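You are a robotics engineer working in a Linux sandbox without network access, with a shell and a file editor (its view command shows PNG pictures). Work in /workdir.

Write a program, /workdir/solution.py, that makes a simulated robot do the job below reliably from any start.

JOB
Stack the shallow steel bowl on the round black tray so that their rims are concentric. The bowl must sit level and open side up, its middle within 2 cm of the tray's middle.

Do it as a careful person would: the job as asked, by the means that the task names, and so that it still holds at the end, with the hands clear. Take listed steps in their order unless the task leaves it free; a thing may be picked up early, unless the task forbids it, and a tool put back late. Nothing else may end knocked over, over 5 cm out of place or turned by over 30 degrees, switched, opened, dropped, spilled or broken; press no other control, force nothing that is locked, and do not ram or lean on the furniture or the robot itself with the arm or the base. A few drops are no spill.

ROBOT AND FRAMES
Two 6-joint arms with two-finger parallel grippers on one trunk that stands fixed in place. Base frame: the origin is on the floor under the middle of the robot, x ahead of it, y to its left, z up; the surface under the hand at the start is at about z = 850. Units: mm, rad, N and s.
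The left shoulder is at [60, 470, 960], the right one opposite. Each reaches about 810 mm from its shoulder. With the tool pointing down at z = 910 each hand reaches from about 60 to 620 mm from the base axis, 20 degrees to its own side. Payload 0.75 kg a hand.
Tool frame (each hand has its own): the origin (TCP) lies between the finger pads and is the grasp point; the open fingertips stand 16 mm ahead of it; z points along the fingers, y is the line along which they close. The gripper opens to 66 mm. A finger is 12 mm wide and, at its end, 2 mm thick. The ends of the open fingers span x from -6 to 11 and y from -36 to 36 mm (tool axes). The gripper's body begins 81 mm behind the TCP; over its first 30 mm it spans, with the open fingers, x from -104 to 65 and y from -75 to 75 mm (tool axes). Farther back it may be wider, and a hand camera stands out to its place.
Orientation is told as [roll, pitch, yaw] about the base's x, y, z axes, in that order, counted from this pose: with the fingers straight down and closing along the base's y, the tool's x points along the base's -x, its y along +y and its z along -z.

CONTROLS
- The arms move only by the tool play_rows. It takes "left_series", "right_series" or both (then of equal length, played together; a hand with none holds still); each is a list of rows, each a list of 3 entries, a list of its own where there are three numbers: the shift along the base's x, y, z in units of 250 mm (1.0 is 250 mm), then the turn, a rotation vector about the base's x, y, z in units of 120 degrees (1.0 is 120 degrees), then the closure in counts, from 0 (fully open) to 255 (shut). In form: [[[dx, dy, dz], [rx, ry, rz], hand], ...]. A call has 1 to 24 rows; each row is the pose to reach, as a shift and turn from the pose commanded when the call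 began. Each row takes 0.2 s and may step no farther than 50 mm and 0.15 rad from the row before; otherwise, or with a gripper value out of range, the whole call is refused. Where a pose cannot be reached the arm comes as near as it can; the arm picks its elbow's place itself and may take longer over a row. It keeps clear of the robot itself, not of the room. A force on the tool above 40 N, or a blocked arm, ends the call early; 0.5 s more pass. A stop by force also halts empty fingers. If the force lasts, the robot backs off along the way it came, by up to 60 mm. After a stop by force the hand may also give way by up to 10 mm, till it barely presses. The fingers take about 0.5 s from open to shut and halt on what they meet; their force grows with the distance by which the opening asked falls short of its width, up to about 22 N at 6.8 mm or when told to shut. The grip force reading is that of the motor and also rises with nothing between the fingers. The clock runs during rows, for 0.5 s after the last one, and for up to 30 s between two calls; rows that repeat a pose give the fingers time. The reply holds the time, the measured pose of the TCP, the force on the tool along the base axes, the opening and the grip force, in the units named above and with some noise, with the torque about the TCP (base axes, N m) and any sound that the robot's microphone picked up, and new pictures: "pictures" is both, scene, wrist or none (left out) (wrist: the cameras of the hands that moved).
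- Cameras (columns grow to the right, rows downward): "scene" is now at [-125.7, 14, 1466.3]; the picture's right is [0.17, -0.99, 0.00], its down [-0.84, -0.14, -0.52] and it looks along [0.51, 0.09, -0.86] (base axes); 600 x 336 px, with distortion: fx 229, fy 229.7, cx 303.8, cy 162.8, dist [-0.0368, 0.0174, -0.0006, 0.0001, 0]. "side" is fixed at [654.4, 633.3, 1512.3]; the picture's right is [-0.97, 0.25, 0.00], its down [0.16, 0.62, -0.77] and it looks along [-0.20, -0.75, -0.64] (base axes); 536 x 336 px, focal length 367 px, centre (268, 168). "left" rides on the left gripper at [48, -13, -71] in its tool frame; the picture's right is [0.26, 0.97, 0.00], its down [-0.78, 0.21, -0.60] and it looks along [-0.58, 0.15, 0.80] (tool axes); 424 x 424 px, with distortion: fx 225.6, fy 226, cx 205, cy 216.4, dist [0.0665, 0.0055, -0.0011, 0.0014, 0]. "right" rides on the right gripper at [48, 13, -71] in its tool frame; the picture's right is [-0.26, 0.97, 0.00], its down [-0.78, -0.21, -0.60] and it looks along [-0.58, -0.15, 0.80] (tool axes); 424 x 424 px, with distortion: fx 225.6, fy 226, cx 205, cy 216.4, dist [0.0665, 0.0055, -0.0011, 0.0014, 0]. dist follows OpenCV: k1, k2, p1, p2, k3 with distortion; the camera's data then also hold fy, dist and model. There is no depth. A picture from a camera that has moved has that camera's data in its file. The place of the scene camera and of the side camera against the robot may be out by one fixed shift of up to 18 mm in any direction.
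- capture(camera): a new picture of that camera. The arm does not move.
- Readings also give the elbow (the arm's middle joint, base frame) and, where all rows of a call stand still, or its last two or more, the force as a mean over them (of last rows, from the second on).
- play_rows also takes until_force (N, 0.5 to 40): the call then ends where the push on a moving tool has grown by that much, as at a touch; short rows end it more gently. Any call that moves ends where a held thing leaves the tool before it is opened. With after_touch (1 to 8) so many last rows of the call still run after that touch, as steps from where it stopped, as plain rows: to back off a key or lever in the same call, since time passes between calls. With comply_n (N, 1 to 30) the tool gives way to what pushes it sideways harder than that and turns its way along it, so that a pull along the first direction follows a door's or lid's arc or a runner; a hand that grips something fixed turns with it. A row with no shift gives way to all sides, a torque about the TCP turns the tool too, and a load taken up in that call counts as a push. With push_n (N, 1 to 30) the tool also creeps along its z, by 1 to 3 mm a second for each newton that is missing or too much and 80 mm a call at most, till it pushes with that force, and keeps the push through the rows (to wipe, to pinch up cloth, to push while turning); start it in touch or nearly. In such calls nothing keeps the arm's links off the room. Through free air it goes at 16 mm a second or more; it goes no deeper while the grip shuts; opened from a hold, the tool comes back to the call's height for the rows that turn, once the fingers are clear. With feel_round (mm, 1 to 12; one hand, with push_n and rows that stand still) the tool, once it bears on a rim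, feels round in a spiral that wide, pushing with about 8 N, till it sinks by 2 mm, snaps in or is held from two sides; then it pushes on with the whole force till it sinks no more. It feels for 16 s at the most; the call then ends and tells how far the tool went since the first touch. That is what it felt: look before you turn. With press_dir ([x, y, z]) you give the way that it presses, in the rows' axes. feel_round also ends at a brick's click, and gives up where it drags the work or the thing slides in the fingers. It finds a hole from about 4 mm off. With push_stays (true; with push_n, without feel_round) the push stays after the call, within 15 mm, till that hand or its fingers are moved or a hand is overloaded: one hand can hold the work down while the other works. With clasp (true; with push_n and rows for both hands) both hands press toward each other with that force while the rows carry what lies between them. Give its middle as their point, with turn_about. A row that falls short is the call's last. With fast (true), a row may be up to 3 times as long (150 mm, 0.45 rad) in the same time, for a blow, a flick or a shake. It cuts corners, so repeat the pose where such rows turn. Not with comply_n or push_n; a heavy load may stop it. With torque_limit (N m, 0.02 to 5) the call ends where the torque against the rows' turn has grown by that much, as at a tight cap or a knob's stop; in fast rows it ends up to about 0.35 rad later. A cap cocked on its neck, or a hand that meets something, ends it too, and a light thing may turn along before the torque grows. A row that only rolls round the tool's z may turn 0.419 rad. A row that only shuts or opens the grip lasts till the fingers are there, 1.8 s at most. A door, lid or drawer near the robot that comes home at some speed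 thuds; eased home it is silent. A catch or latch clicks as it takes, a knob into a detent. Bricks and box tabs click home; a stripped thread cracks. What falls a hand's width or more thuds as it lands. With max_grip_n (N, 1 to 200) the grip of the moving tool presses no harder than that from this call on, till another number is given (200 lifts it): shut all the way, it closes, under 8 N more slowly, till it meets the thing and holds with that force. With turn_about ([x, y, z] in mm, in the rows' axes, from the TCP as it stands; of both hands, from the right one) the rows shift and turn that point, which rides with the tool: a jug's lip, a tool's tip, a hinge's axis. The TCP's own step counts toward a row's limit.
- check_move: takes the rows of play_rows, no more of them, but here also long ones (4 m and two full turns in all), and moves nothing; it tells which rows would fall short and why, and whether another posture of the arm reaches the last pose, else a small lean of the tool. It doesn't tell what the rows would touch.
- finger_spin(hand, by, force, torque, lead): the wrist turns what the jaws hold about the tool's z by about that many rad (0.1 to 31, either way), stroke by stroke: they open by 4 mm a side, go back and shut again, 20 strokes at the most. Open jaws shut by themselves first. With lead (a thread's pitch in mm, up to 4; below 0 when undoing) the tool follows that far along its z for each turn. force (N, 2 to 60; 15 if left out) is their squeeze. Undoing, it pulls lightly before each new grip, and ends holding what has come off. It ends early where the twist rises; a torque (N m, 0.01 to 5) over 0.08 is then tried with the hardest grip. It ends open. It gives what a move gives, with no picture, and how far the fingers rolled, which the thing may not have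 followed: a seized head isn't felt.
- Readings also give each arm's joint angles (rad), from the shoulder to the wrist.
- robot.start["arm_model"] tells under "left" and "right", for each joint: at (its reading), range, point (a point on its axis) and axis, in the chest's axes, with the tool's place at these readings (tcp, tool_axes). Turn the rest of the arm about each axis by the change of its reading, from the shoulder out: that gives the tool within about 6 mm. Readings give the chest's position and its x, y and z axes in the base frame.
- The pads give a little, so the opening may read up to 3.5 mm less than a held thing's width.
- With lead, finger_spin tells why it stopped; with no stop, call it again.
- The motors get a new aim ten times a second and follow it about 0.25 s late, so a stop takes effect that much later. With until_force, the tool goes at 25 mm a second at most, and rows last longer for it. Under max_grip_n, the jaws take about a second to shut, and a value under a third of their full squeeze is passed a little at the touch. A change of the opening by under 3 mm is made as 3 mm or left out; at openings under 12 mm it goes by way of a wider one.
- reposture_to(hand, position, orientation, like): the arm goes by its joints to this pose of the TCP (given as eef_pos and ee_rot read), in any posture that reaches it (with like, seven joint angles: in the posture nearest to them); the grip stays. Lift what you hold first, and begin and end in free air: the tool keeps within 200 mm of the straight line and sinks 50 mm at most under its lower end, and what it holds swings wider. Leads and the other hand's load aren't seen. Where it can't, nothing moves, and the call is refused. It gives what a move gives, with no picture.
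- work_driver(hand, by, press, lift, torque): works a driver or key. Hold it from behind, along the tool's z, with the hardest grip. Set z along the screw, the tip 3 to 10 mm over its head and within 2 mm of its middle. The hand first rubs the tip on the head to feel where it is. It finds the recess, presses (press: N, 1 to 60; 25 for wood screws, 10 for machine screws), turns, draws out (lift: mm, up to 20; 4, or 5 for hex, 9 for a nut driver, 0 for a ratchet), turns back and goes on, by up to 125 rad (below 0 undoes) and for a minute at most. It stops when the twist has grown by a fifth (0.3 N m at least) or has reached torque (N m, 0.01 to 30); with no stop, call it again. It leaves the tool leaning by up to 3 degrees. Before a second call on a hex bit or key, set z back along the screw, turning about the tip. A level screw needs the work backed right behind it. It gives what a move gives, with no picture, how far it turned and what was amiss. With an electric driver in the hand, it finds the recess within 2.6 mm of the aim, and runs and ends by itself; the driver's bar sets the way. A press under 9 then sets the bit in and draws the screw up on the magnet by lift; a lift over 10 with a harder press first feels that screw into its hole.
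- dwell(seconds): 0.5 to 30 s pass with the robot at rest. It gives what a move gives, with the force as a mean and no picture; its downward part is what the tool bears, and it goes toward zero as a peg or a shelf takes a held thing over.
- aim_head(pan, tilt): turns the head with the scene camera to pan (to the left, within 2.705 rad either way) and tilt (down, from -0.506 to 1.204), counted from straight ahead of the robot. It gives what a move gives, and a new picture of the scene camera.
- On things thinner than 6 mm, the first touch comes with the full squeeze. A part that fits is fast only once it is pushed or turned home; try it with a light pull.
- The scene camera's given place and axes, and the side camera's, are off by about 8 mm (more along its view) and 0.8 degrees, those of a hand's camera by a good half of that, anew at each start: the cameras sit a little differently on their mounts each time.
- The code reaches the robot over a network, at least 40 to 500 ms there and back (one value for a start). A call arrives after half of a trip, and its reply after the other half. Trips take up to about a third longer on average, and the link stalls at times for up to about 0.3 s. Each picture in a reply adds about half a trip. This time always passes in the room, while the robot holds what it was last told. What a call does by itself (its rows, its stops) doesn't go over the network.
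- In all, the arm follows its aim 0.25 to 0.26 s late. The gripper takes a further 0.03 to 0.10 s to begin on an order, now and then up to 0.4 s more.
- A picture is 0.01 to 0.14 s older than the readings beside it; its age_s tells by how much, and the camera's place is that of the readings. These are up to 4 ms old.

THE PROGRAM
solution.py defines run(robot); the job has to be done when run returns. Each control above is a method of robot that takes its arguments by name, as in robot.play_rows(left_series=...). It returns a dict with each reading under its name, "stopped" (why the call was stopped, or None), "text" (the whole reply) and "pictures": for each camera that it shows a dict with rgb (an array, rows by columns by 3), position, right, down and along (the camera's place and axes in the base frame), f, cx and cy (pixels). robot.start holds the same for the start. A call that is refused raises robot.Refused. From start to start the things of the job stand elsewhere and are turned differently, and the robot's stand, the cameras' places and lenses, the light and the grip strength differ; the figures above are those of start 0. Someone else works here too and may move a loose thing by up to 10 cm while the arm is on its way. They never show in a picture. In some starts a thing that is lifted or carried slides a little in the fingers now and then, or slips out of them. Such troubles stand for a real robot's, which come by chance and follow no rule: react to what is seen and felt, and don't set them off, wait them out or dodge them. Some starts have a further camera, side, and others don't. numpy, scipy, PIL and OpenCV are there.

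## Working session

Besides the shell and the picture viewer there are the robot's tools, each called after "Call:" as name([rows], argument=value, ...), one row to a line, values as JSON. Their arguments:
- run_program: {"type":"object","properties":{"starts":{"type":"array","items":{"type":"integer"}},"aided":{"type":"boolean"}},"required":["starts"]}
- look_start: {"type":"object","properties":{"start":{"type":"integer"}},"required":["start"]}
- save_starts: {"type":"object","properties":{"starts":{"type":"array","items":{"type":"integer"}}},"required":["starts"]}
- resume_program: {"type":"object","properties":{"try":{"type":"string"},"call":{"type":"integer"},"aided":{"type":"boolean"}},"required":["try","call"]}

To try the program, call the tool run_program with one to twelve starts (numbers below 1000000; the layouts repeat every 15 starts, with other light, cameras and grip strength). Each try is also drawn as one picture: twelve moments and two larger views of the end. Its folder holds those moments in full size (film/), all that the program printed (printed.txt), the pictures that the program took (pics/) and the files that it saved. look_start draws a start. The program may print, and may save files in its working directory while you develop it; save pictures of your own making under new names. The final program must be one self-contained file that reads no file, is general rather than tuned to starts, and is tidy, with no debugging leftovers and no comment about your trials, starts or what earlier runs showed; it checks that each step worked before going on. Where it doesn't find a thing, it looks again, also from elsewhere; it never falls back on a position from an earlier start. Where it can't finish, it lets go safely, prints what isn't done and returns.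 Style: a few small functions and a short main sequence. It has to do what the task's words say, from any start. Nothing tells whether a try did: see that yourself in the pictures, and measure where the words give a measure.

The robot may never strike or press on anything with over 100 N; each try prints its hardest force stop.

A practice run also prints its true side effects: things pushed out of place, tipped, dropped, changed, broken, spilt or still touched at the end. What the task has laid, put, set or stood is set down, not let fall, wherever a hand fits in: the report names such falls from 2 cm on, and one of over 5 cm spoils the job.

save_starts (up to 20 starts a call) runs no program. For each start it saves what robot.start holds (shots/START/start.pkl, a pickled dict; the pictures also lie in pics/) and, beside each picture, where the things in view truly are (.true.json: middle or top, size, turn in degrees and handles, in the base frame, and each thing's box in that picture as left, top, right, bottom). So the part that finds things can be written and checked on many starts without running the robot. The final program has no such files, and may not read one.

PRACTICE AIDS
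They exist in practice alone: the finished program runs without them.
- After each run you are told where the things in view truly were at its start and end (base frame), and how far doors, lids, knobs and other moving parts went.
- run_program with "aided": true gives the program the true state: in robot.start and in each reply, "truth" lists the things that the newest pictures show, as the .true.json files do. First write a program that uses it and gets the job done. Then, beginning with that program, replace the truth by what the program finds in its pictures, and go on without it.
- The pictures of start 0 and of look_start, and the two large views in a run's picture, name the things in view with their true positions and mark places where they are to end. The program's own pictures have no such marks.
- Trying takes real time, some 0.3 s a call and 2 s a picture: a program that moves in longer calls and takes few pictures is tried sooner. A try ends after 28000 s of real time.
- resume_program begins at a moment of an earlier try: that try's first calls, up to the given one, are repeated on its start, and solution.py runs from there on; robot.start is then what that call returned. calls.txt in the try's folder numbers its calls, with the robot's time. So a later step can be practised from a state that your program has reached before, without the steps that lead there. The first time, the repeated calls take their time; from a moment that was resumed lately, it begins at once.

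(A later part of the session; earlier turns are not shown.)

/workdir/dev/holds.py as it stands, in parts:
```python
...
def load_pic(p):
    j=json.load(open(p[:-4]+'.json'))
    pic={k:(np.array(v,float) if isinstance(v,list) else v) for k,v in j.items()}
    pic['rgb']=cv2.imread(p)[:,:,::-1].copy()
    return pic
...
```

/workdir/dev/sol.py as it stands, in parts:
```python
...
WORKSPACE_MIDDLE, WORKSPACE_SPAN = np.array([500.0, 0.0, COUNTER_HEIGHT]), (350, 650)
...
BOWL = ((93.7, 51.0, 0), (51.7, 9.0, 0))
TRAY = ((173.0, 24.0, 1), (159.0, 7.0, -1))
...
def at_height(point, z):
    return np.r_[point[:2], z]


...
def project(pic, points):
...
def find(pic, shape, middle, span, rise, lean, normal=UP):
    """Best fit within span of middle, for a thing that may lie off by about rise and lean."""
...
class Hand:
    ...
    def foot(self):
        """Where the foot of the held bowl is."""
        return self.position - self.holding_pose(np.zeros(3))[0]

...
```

```bash
cd /workdir && ls runs/012_start121/pics | grep png | tr '\n' ' '; echo; head -c 2500 runs/012_start121/calls.txt
```

```text
000_left.png 000_right.png 000_scene.png 000_side.png 004_scene.png 007_right.png 009_right.png 011_right.png 016_right.png 020_right.png 038_scene.png 040_right.png 043_right.png 045_right.png 050_right.png 054_right.png 056_right.png 058_right.png 061_right.png 063_right.png 065_right.png 068_scene.png 081_scene.png 083_left.png 087_left.png 091_left.png 095_left.png 099_left.png 113_scene.png 115_left.png 120_left.png 124_left.png 130_left.png 133_left.png 135_left.png 138_left.png 140_left.png 142_left.png 144_left.png 146_left.png 148_left.png 151_left.png 153_scene.png 155_left.png 167_scene.png 171_scene.png 
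1 2.9 s play_rows
2 6.0 s play_rows
3 7.3 s aim_head
4 12.3 s play_rows
5 12.6 s capture
6 15.0 s play_rows
7 15.3 s capture
8 17.0 s play_rows
9 17.3 s capture
10 18.9 s play_rows
11 20.7 s play_rows
12 22.6 s play_rows
13 22.9 s capture
14 25.2 s play_rows
15 26.6 s play_rows
16 26.8 s capture
17 28.6 s play_rows
18 31.4 s play_rows
19 34.1 s play_rows
20 36.9 s play_rows
21 39.6 s play_rows
22 42.4 s play_rows
23 45.1 s play_rows
24 47.9 s play_rows
25 50.7 s play_rows
26 52.6 s play_rows
27 54.8 s play_rows
28 57.3 s play_rows
29 58.6 s aim_head
30 63.0 s play_rows
31 63.3 s capture
32 65.7 s play_rows
33 65.9 s capture
34 67.5 s play_rows
35 67.8 s capture
36 69.6 s play_rows
37 71.4 s play_rows
38 73.4 s play_rows
39 73.6 s capture
40 75.9 s play_rows
41 77.2 s play_rows
42 77.5 s capture
43 79.4 s play_rows
44 79.7 s capture
45 81.6 s play_rows
46 81.9 s capture
47 83.7 s play_rows
48 84.0 s capture
49 85.9 s play_rows
50 86.2 s capture
51 88.2 s play_rows
52 88.4 s capture
53 90.1 s play_rows
54 90.3 s capture
55 92.5 s play_rows
56 95.2 s play_rows
57 98.0 s play_rows
58 100.7 s play_rows
59 103.5 s play_rows
60 106.2 s play_rows
61 108.2 s play_rows
62 110.4 s play_rows
63 113.5 s play_rows
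64 114.9 s aim_head
65 120.8 s play_rows
66 121.1 s capture
67 123.5 s play_rows
68 124.7 s play_rows
69 124.9 s capture
70 126.6 s play_rows
71 127.7 s play_rows
72 128.0 s capture
73 129.6 s play_rows
74 131.6 s play_rows
75 133.6 s play_rows
76 133.8 s capture
77 136.1 s play_rows
78 137.7 s play_rows
79 137.9 s capture
80 139.7 s play_rows
81 142.5 s play_rows
82 145.2 s play_rows
83 148.0 s play_rows
84 150.7 s play_rows
85 153.5 s play_rows
86 156.2 s play_rows
87 158.0 s play_rows
88 160.2 s play_rows
89 163.7 s play_rows
90 165.0 s aim_head
91 171.1 s play_rows
92 171.4 s capture
93 173.8 s play_rows
94 175.0 s play_rows
95 176.2 s play_rows
96 176.5 s capture
97 178.1 s play_rows
98 179.3 s play_rows
99 180.4 s play_rows
100 180.8 s capture
101 182.6 s play_rows
102 184.6 s play_rows
103 185.8 s play_rows
104 187.7 s play_rows
105 188.0 s capture
106 190.3 s play_rows
107 191.8 s play_rows
108 192.1 s capture
109 193.8 s play_rows
110 194.0 s capture
111 195.9 s play_rows
112 196.2 s capture
113 197.9 s play_rows
114 198.2 s capture
115 199.8 s play_rows
116 200.1 s capture
117 201.8 s play_rows
118 202.1 s capture
119 203.8 s play_rows
120 204.1 s capture
121 205.8 s play_rows
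122 206.0 s capture
123 207.8 s play_rows
124 208.0 s capture
125 209.7 s 
```

```bash
cd /workdir && cat > dev/t_alarm.py <<'EOF'
# replay the slide tracking on the saved wrist pictures of unaided runs
import sys; sys.path.insert(0,'dev')
from holds import *
from sol import *
cv2.setNumThreads(1)
rows=[]
for d in sorted(glob.glob(sys.argv[1])):
    names=[p for p in sorted(glob.glob(d+'/pics/*.png')) if '/000_' not in p]
    groups=[[]]
    for p in names:
        if 'scene' in p:
            if groups[-1]: groups.append([])
        else: groups[-1].append(p)
    for g in groups:
        if not g: continue
        zs=[load_pic(p)['position'][2] for p in g]
        print(d[5:],[(p.split('/')[-1][:5],int(z)) for p,z in zip(g,zs)])
EOF
python dev/t_alarm.py 'runs/012_start12[0127]'
```

```text
012_start120 [('007_r', 1122), ('009_r', 1019), ('013_r', 1015), ('018_r', 962), ('021_r', 1007), ('024_r', 1016), ('026_r', 1012), ('028_r', 1011), ('030_r', 1010), ('033_r', 1016), ('035_r', 1016)]
012_start120 [('053_l', 1116), ('056_l', 1017), ('062_l', 961), ('067_l', 1011), ('069_l', 1012)]
012_start120 [('091_l', 1119), ('095_l', 1011), ('101_l', 956), ('104_l', 1001), ('106_l', 1010), ('109_l', 1019), ('111_l', 1016), ('113_l', 1010), ('115_l', 1009), ('117_l', 1010)]
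012_start120 [('122_l', 1009)]
012_start121 [('007_r', 1124), ('009_r', 1019), ('011_r', 1017), ('016_r', 964), ('020_r', 1007)]
012_start121 [('040_r', 1121), ('043_r', 1019), ('045_r', 1017), ('050_r', 961), ('054_r', 1008), ('056_r', 1016), ('058_r', 1008), ('061_r', 1012), ('063_r', 1010), ('065_r', 1010)]
012_start121 [('083_l', 1115), ('087_l', 1010), ('091_l', 1008), ('095_l', 958), ('099_l', 1006)]
012_start121 [('115_l', 1121), ('120_l', 1007), ('124_l', 1015), ('130_l', 958), ('133_l', 1002), ('135_l', 1011), ('138_l', 1007), ('140_l', 1009), ('142_l', 1005), ('144_l', 1003), ('146_l', 1006), ('148_l', 1006), ('151_l', 1007)]
012_start121 [('155_l', 1005)]
012_start122 [('007_l', 1115), ('010_l', 1013), ('013_l', 1010), ('019_l', 958), ('024_l', 1004), ('026_l', 1016), ('028_l', 1016), ('031_l', 1015), ('033_l', 1018)]
012_start122 [('053_l', 1120), ('056_l', 1012), ('061_l', 1009), ('066_l', 959), ('070_l', 1005), ('072_l', 1013), ('074_l', 1007), ('077_l', 1015), ('079_l', 1016), ('081_l', 1015), ('084_l', 1011), ('086_l', 1014), ('088_l', 1012)]
012_start122 [('093_l', 1013)]
012_start127 [('006_r', 1126), ('009_r', 1018)]
012_start127 [('016_r', 1123), ('019_r', 1019), ('024_r', 957), ('027_r', 1004)]
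012_start127 [('048_r', 1122), ('051_r', 1017), ('056_r', 960), ('060_r', 1006), ('062_r', 1013), ('064_r', 1012), ('067_r', 1012), ('069_r', 1012), ('071_r', 1012)]
012_start127 [('087_l', 1114), ('091_l', 1013), ('097_l', 959), ('100_l', 1006), ('102_l', 1013), ('105_l', 1008), ('107_l', 1007), ('109_l', 1007), ('111_l', 1007), ('113_l', 1008), ('116_l', 1007), ('118_l', 1008)]
012_start127 [('122_l', 1008)]
```

```bash
cd /workdir && python - <<'EOF'
import cv2, numpy as np
pairs=[('120','062_left','069_left'),('121','016_right','020_right'),('121','095_left','099_left'),('122','019_left','033_left'),('127','024_right','027_right'),('127','056_right','071_right')]
cols=[]
for s,a,b in pairs:
    ims=[cv2.resize(cv2.imread(f'runs/012_start{s}/pics/{n}.png'),(300,300)) for n in (a,b)]
    for im,n in zip(ims,(a,b)): cv2.putText(im,f'{s} {n}',(4,14),0,0.5,(0,255,255),1)
    cols.append(np.vstack(ims))
cv2.imwrite('dev/s.png',np.hstack(cols))
EOF
```

```text
(no output)
```

View /workdir/dev/s.png

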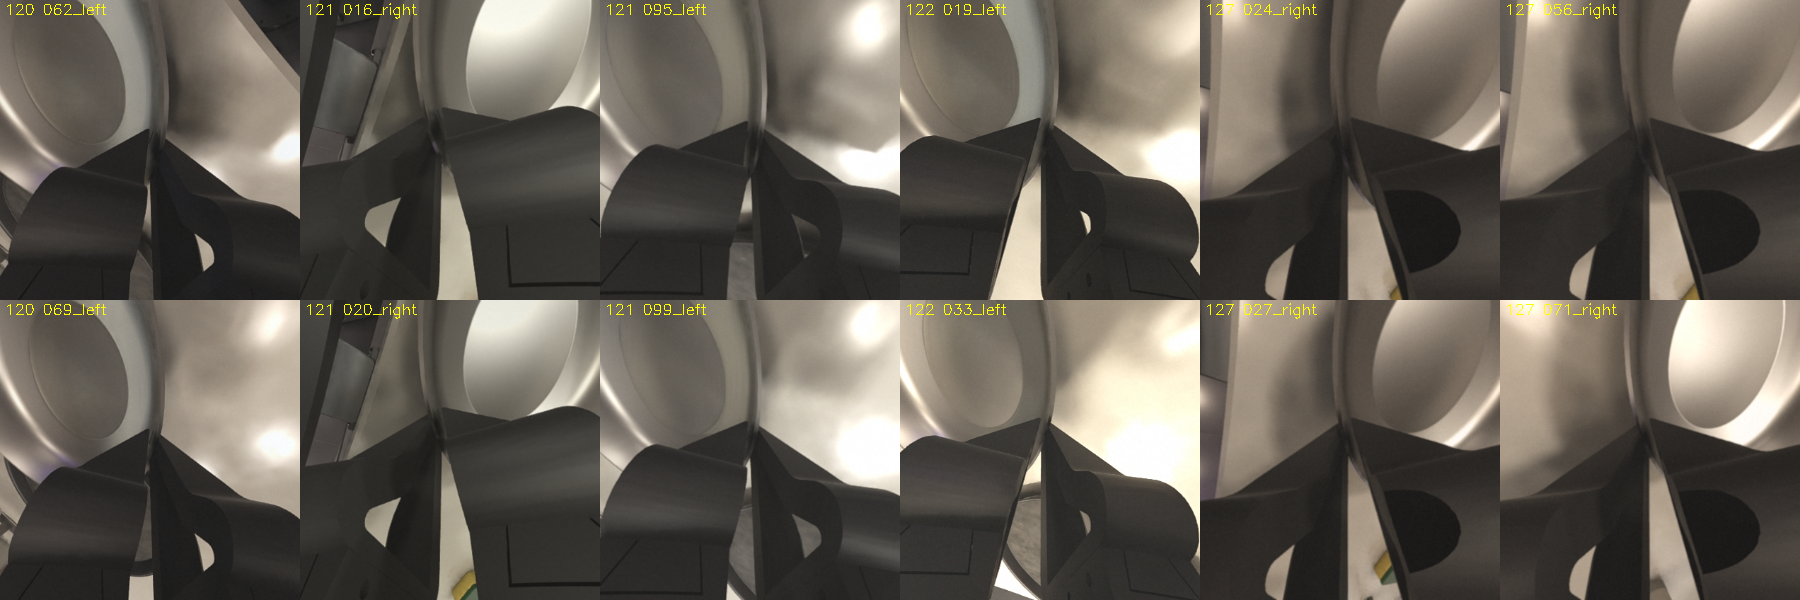

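Call:
run_program(starts=[128,129,130,131,132,133,134])

```text
start 128: the program ran to its end; ended at 173 s after 115 calls; force stops 0; side effects: none; picture: runs/013_start128/film.png
truly, at the start (base frame, mm): garnish bowl middle [409.0, -223.0, 876.0], turned -19.0 degrees; round tray middle [514.0, 190.0, 862.0], turned -52.0 degrees; shaker lid middle [630.0, -350.0, 1004.0], turned -90.0 degrees; shaker tin middle [630.0, -350.0, 920.0], turned -90.0 degrees
truly, at the end (base frame, mm): garnish bowl middle [508.0, 188.0, 880.0], turned 24.0 degrees; round tray middle [514.0, 190.0, 862.0], turned -52.0 degrees; shaker lid middle [630.0, -350.0, 1004.0], turned -90.0 degrees; sponge middle [590.0, -520.0, 866.0]; shaker tin middle [630.0, -350.0, 920.0], turned -90.0 degrees; jigger middle [590.0, -680.0, 894.0], turned -90.0 degrees
truly, parts that move: bar power switch turns from 0 (shut) to 90 (open) degrees: 90 at the start, 90 to 90 on the way, 90 at the end
The bowl is 427 mm from the tray's middle.
The bowl is 282 mm from the tray's middle.
Looking again: the bowl has slid in the fingers.
The bowl is 237 mm from the tray's middle.
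The bowl is 9 mm from the tray's middle.
Done: the bowl stands level in the middle of the tray.

start 129: the program ran to its end; ended at 146 s after 93 calls; force stops 0; side effects: none; picture: runs/013_start129/film.png
truly, at the start (base frame, mm): garnish bowl middle [321.0, -250.0, 876.0], turned -164.0 degrees; round tray middle [401.0, 252.0, 862.0], turned 139.0 degrees; shaker lid middle [580.0, -350.0, 1004.0], turned -90.0 degrees; shaker tin middle [580.0, -350.0, 920.0], turned -90.0 degrees
truly, at the end (base frame, mm): garnish bowl middle [400.0, 250.0, 880.0], turned -119.0 degrees; round tray middle [401.0, 252.0, 862.0], turned 139.0 degrees; shaker lid middle [580.0, -350.0, 1004.0], turned -90.0 degrees; sponge middle [540.0, -520.0, 866.0]; shaker tin middle [580.0, -350.0, 920.0], turned -90.0 degrees; jigger middle [540.0, -680.0, 894.0], turned -90.0 degrees
The bowl is 503 mm from the tray's middle.
Looking again: the bowl is not where it was.
The bowl is 483 mm from the tray's middle.
The bowl is 320 mm from the tray's middle.
The bowl is 3 mm from the tray's middle.
Done: the bowl stands level in the middle of the tray.

start 130: the program ran to its end; ended at 142 s after 97 calls; force stops 0; side effects: none; picture: runs/013_start130/film.png
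truly, at the start (base frame, mm): garnish bowl middle [424.0, -279.0, 876.0], turned -103.0 degrees; round tray middle [669.0, 118.0, 862.0], turned 165.0 degrees; shaker lid middle [630.0, -400.0, 1004.0], turned -90.0 degrees; bar power switch middle [203.0, -280.0, 673.0], turned to 90.0 degrees (shut 0.0, open 90.0); shaker tin middle [630.0, -400.0, 920.0], turned -90.0 degrees; coaster middle [710.0, -224.0, 853.0], turned -90.0 degrees
truly, at the end (base frame, mm): garnish bowl middle [673.0, 123.0, 880.0], turned -65.0 degrees; round tray middle [669.0, 118.0, 862.0], turned 165.0 degrees; shaker lid middle [630.0, -400.0, 1004.0], turned -90.0 degrees; shaker tin middle [630.0, -400.0, 920.0], turned -90.0 degrees; sponge middle [590.0, -570.0, 866.0]
truly, parts that move: bar power switch turns from 0 (shut) to 90 (open) degrees: 90 at the start, 90 to 90 on the way, 90 at the end; gantry curacao push bar slides from 0 (shut) to 12 (open) mm: -0 at the start, -0 to -0 on the way, -0 at the end; gantry whisky push bar slides from 0 (shut) to 12 (open) mm: -0 at the start, -0 to -0 on the way, -0 at the end
The bowl is 465 mm from the tray's middle.
Looking again: the bowl is not where it was.
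The bowl is 473 mm from the tray's middle.
The bowl is 319 mm from the tray's middle.
The bowl is 10 mm from the tray's middle.
Done: the bowl stands level in the middle of the tray.

start 131: the program ran to its end; ended at 130 s after 88 calls; force stops 0; side effects: none; picture: runs/013_start131/film.png
truly, at the start (base frame, mm): garnish bowl middle [624.0, -170.0, 876.0], turned 2.0 degrees; round tray middle [544.0, 254.0, 862.0], turned -81.0 degrees; jigger middle [540.0, -680.0, 894.0], turned -90.0 degrees; plastic cup middle [570.0, -830.0, 887.0], turned -10.0 degrees; plastic cup middle [515.0, -910.0, 887.0], turned 30.0 degrees; sponge middle [540.0, -520.0, 866.0]; plastic cup middle [680.0, -750.0, 887.0], turned 70.0 degrees; plastic cup middle [650.0, -940.0, 887.0], turned -50.0 degrees; shaker lid middle [580.0, -350.0, 1004.0], turned -90.0 degrees; shaker tin middle [580.0, -350.0, 920.0], turned -90.0 degrees
truly, at the end (base frame, mm): garnish bowl middle [542.0, 253.0, 880.0], turned 71.0 degrees; round tray middle [544.0, 254.0, 862.0], turned -81.0 degrees; shaker lid middle [580.0, -350.0, 1004.0], turned -90.0 degrees; sponge middle [540.0, -520.0, 866.0]; shaker tin middle [580.0, -350.0, 920.0], turned -90.0 degrees; jigger middle [540.0, -680.0, 894.0], turned -90.0 degrees
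truly, parts that move: lime cordial pump slides from 0 (shut) to 18 (open) mm: -0 at the start, -0 to -0 on the way, -0 at the end; sugar syrup pump slides from 0 (shut) to 18 (open) mm: -0 at the start, -0 to -0 on the way, -0 at the end
The bowl is 430 mm from the tray's middle.
The bowl is 333 mm from the tray's middle.
The bowl is 1 mm from the tray's middle.
Done: the bowl stands level in the middle of the tray.

start 132: the program ran to its end; ended at 221 s after 130 calls; force stops 0; side effects: none; picture: runs/013_start132/film.png
truly, at the start (base frame, mm): garnish bowl middle [426.0, -230.0, 876.0], turned -34.0 degrees; round tray middle [514.0, 240.0, 862.0], turned -156.0 degrees
truly, at the end (base frame, mm): garnish bowl middle [509.0, 240.0, 880.0], turned 37.0 degrees; round tray middle [514.0, 240.0, 862.0], turned -156.0 degrees; shaker lid middle [580.0, -450.0, 1004.0], turned -90.0 degrees; shaker tin middle [580.0, -450.0, 920.0], turned -90.0 degrees; sponge middle [540.0, -620.0, 866.0]
The bowl is 476 mm from the tray's middle.
Looking again: the bowl has slid in the fingers.
The bowl is 470 mm from the tray's middle.
The bowl is 303 mm from the tray's middle.
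Looking again: the bowl has slid in the fingers.
The bowl is 199 mm from the tray's middle.
The bowl is 4 mm from the tray's middle.
Done: the bowl stands level in the middle of the tray.

start 133: the program ran to its end; ended at 95 s after 59 calls; force stops 0; side effects: none; picture: runs/013_start133/film.png
truly, at the start (base frame, mm): garnish bowl middle [433.0, -114.0, 876.0], turned 161.0 degrees; round tray middle [456.0, 343.0, 862.0], turned -141.0 degrees; coaster middle [626.0, -100.0, 853.0], turned -90.0 degrees
truly, at the end (base frame, mm): garnish bowl middle [460.0, 344.0, 880.0], turned -159.0 degrees; round tray middle [456.0, 343.0, 862.0], turned -141.0 degrees; shaker lid middle [630.0, -400.0, 1004.0], turned -90.0 degrees; shaker tin middle [630.0, -400.0, 920.0], turned -90.0 degrees; sponge middle [590.0, -570.0, 866.0]
truly, parts that move: bar power switch turns from 0 (shut) to 90 (open) degrees: 90 at the start, 90 to 90 on the way, 90 at the end
The bowl is 454 mm from the tray's middle.
The bowl is 6 mm from the tray's middle.
Done: the bowl stands level in the middle of the tray.

start 134: the program ran to its end; ended at 81 s after 50 calls; force stops 0; side effects: none; picture: runs/013_start134/film.png
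truly, at the start (base frame, mm): garnish bowl middle [349.0, -182.0, 876.0], turned -14.0 degrees; round tray middle [441.0, 150.0, 862.0], turned 175.0 degrees; coaster middle [539.0, -150.0, 853.0], turned -90.0 degrees
truly, at the end (base frame, mm): garnish bowl middle [439.0, 149.0, 880.0], turned 3.0 degrees; round tray middle [441.0, 150.0, 862.0], turned 175.0 degrees; shaker lid middle [580.0, -450.0, 1004.0], turned -90.0 degrees; shaker tin middle [580.0, -450.0, 920.0], turned -90.0 degrees; sponge middle [540.0, -620.0, 866.0]
The bowl is 344 mm from the tray's middle.
The bowl is 4 mm from the tray's middle.
Done: the bowl stands level in the middle of the tray.
```

```bash
cd /workdir && cat > dev/t_end.py <<'EOF'
import sys; sys.path.insert(0,'dev')
from holds import *
from sol import *
cv2.setNumThreads(1)
tiles=[]
for d in sorted(glob.glob('runs/01[23]_*')):
    scenes=[p for p in sorted(glob.glob(d+'/pics/*scene.png')) if '/000_' not in p]
    pic=load_pic(scenes[-1])
    tray=find(pic,TRAY,WORKSPACE_MIDDLE,WORKSPACE_SPAN,16,0.01)
    u,v=project(pic,tray.foot[None])[0].astype(int)
    im=cv2.copyMakeBorder(pic['rgb'][:,:,::-1],100,100,100,100,cv2.BORDER_CONSTANT)[v+100-65:v+100+55,u+100-90:u+100+90]
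    im=cv2.resize(im,None,fx=2,fy=2,interpolation=cv2.INTER_CUBIC); cv2.putText(im,d[-3:],(4,16),0,0.6,(0,255,255),2)
    tiles.append(im)
    if 'not where it was' in open(d+'/printed.txt').read():
        out=[]
        for p in scenes:
            pic=load_pic(p); b=find(pic,BOWL,at_height(WORKSPACE_MIDDLE,tray.foot[2]+2),WORKSPACE_SPAN,4,0.01)
            out.append((p.split('/')[-1][:3],b.foot[:2].round().tolist(),round(float(b.score),2)))
        print(d,out)
cv2.imwrite('dev/s.png',np.vstack([np.hstack(tiles[i:i+5]) for i in (0,5,10)]))
pairs=[]
EOF
OMP_NUM_THREADS=1 python dev/t_end.py; python dev/t_alarm.py 'runs/013_start1[23][82]'; cmp solution.py dev/sol.py && md5sum solution.py; grep -n "open(\|import \|truth" solution.py
```

```text
runs/012_start123 [('004', [393.0, -96.0], 0.53), ('017', [431.0, -18.0], 0.51), ('052', [478.0, 337.0], 0.35), ('069', [449.0, 325.0], 0.35), ('074', [447.0, 324.0], 0.39)]
runs/012_start126 [('004', [398.0, -177.0], 0.52), ('034', [460.0, -55.0], 0.29), ('047', [412.0, -63.0], 0.58), ('060', [391.0, -161.0], 0.57), ('102', [507.0, 285.0], 0.37), ('118', [463.0, 256.0], 0.35), ('123', [467.0, 259.0], 0.41)]
runs/012_start127 [('004', [328.0, -208.0], 0.44), ('014', [317.0, -266.0], 0.43), ('046', [316.0, -253.0], 0.44), ('085', [327.0, -46.0], 0.51), ('120', [445.0, 309.0], 0.29), ('136', [405.0, 295.0], 0.35), ('140', [404.0, 294.0], 0.38)]
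runs/013_start129 [('004', [302.0, -247.0], 0.47), ('014', [367.0, -234.0], 0.42), ('039', [356.0, -62.0], 0.29), ('054', [330.0, -65.0], 0.55), ('092', [415.0, 247.0], 0.26), ('109', [393.0, 247.0], 0.35), ('114', [392.0, 246.0], 0.43)]
runs/013_start130 [('004', [419.0, -259.0], 0.39), ('014', [364.0, -228.0], 0.4), ('047', [419.0, -10.0], 0.26), ('060', [387.0, -9.0], 0.5), ('096', [726.0, 123.0], 0.26), ('112', [679.0, 132.0], 0.24), ('117', [677.0, 141.0], 0.33)]
013_start128 [('006_r', 1121), ('009_r', 1014), ('014_r', 959), ('017_r', 1004), ('019_r', 1014), ('022_r', 1007), ('024_r', 1006), ('026_r', 1007)]
013_start128 [('047_l', 1115), ('050_l', 1015), ('055_l', 1012), ('060_l', 963), ('063_l', 1007), ('067_l', 1015)]
013_start128 [('083_l', 1119), ('087_l', 1017), ('090_l', 1015), ('097_l', 961), ('104_l', 1011), ('107_l', 1012), ('109_l', 1017), ('111_l', 1015), ('113_l', 1016), ('115_l', 1015), ('118_l', 1014)]
013_start128 [('122_l', 1016)]
013_start132 [('007_r', 1121), ('010_r', 1015), ('015_r', 960), ('019_r', 1008)]
013_start132 [('037_r', 1120), ('039_r', 1013), ('044_r', 961), ('048_r', 1005), ('050_r', 1014), ('052_r', 1011), ('055_r', 1010), ('057_r', 1010), ('059_r', 1009), ('062_r', 1010)]
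013_start132 [('082_l', 1117), ('085_l', 1012), ('091_l', 959), ('095_l', 1004), ('097_l', 1013), ('099_l', 1010)]
013_start132 [('115_l', 1119), ('119_l', 1017), ('123_l', 957), ('126_l', 1004), ('129_l', 1015), ('131_l', 1012), ('133_l', 1012), ('135_l', 1011), ('137_l', 1011)]
013_start132 [('142_l', 1016)]
7b834759b29fa13aa396fbf110d94860  solution.py
7:from collections import namedtuple
8:from contextlib import suppress
9:from itertools import product
11:import cv2
12:import numpy as np
13:from numpy.linalg import norm
14:from scipy.spatial.transform import Rotation
```

View /workdir/dev/s.png

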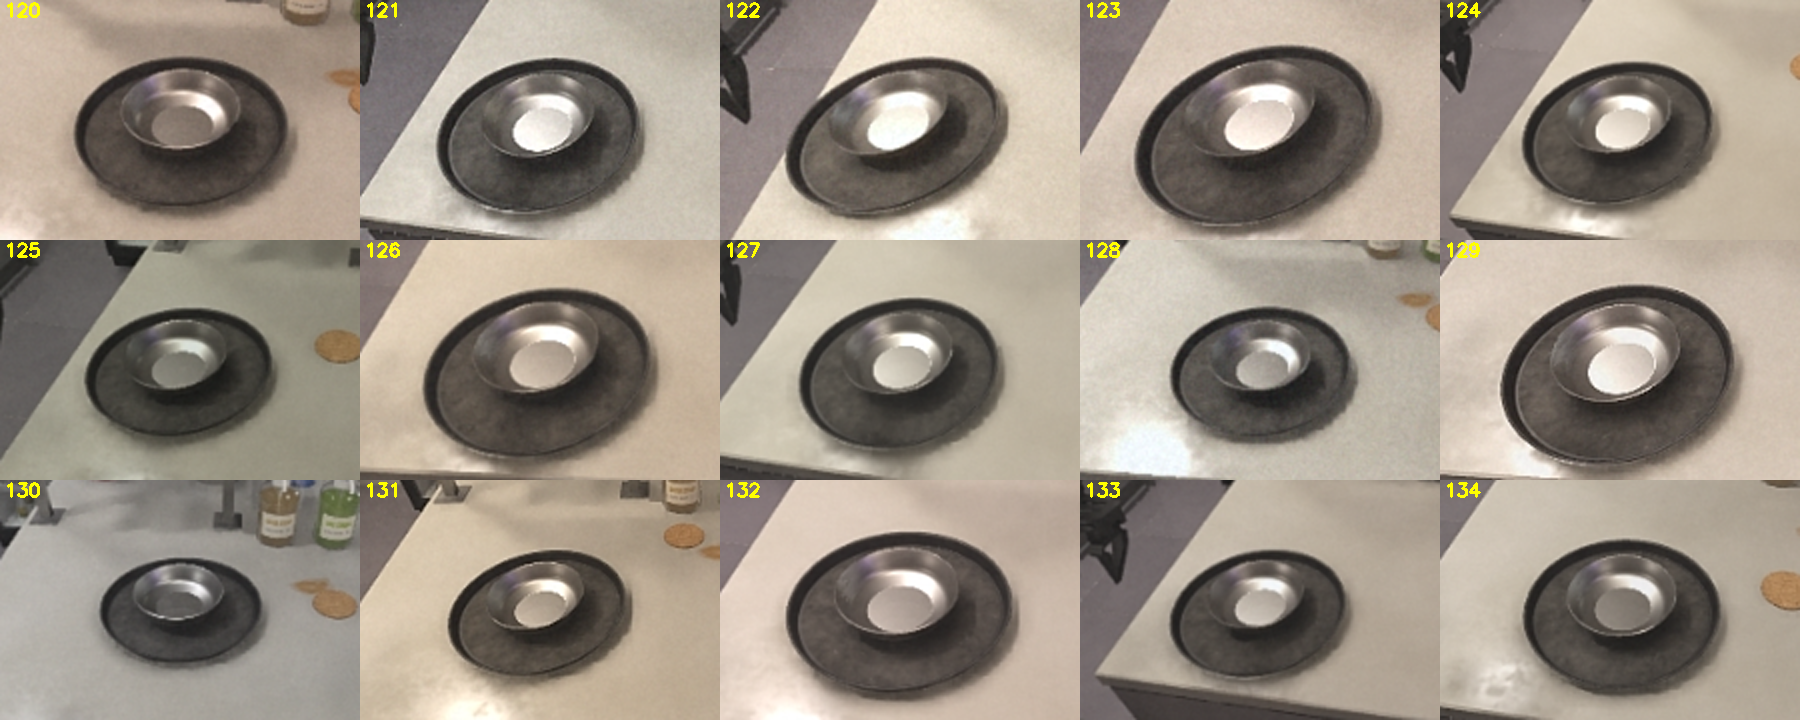

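```bash
cd /workdir && python - <<'EOF'
import cv2, numpy as np
pairs=[('128','060_left','067_left'),('132','015_right','019_right'),('132','091_left','099_left')]
cols=[]
for s,a,b in pairs:
    ims=[cv2.resize(cv2.imread(f'runs/013_start{s}/pics/{n}.png'),(340,340)) for n in (a,b)]
    for im,n in zip(ims,(a,b)): cv2.putText(im,f'{s} {n}',(4,14),0,0.5,(0,255,255),1)
    cols.append(np.vstack(ims))
cv2.imwrite('dev/s.png',np.hstack(cols))
EOF
cat runs/01[23]_*/printed.txt | grep "Looking\|Done\|Not done" | sort | uniq -c
```

```text
     15 Done: the bowl stands level in the middle of the tray.
      9 Looking again: the bowl has slid in the fingers.
      5 Looking again: the bowl is not where it was.
```

View /workdir/dev/s.png

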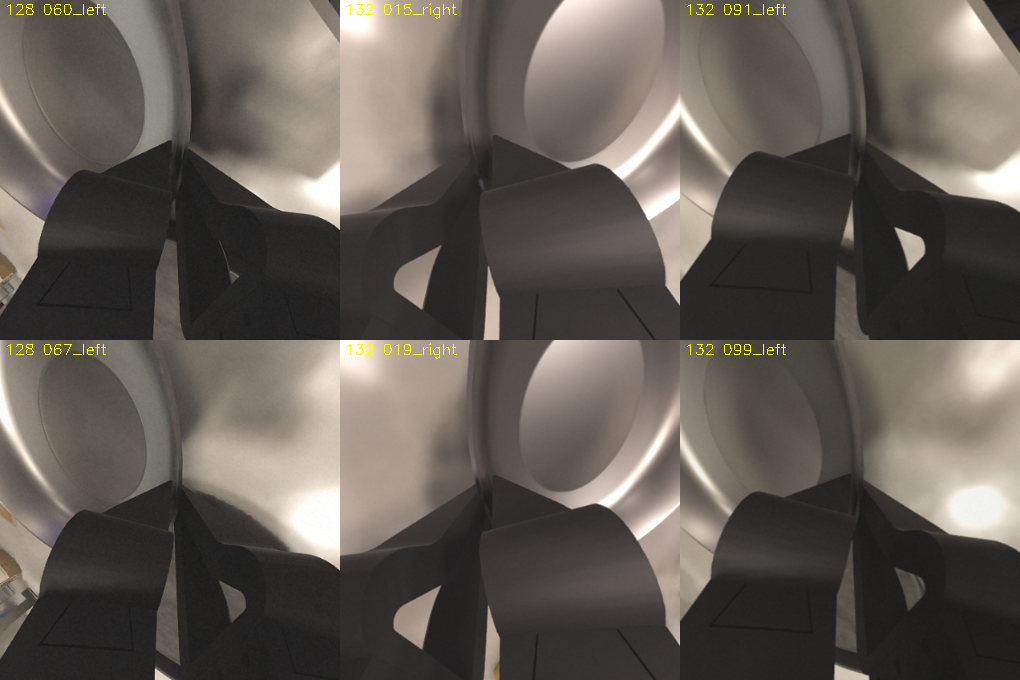

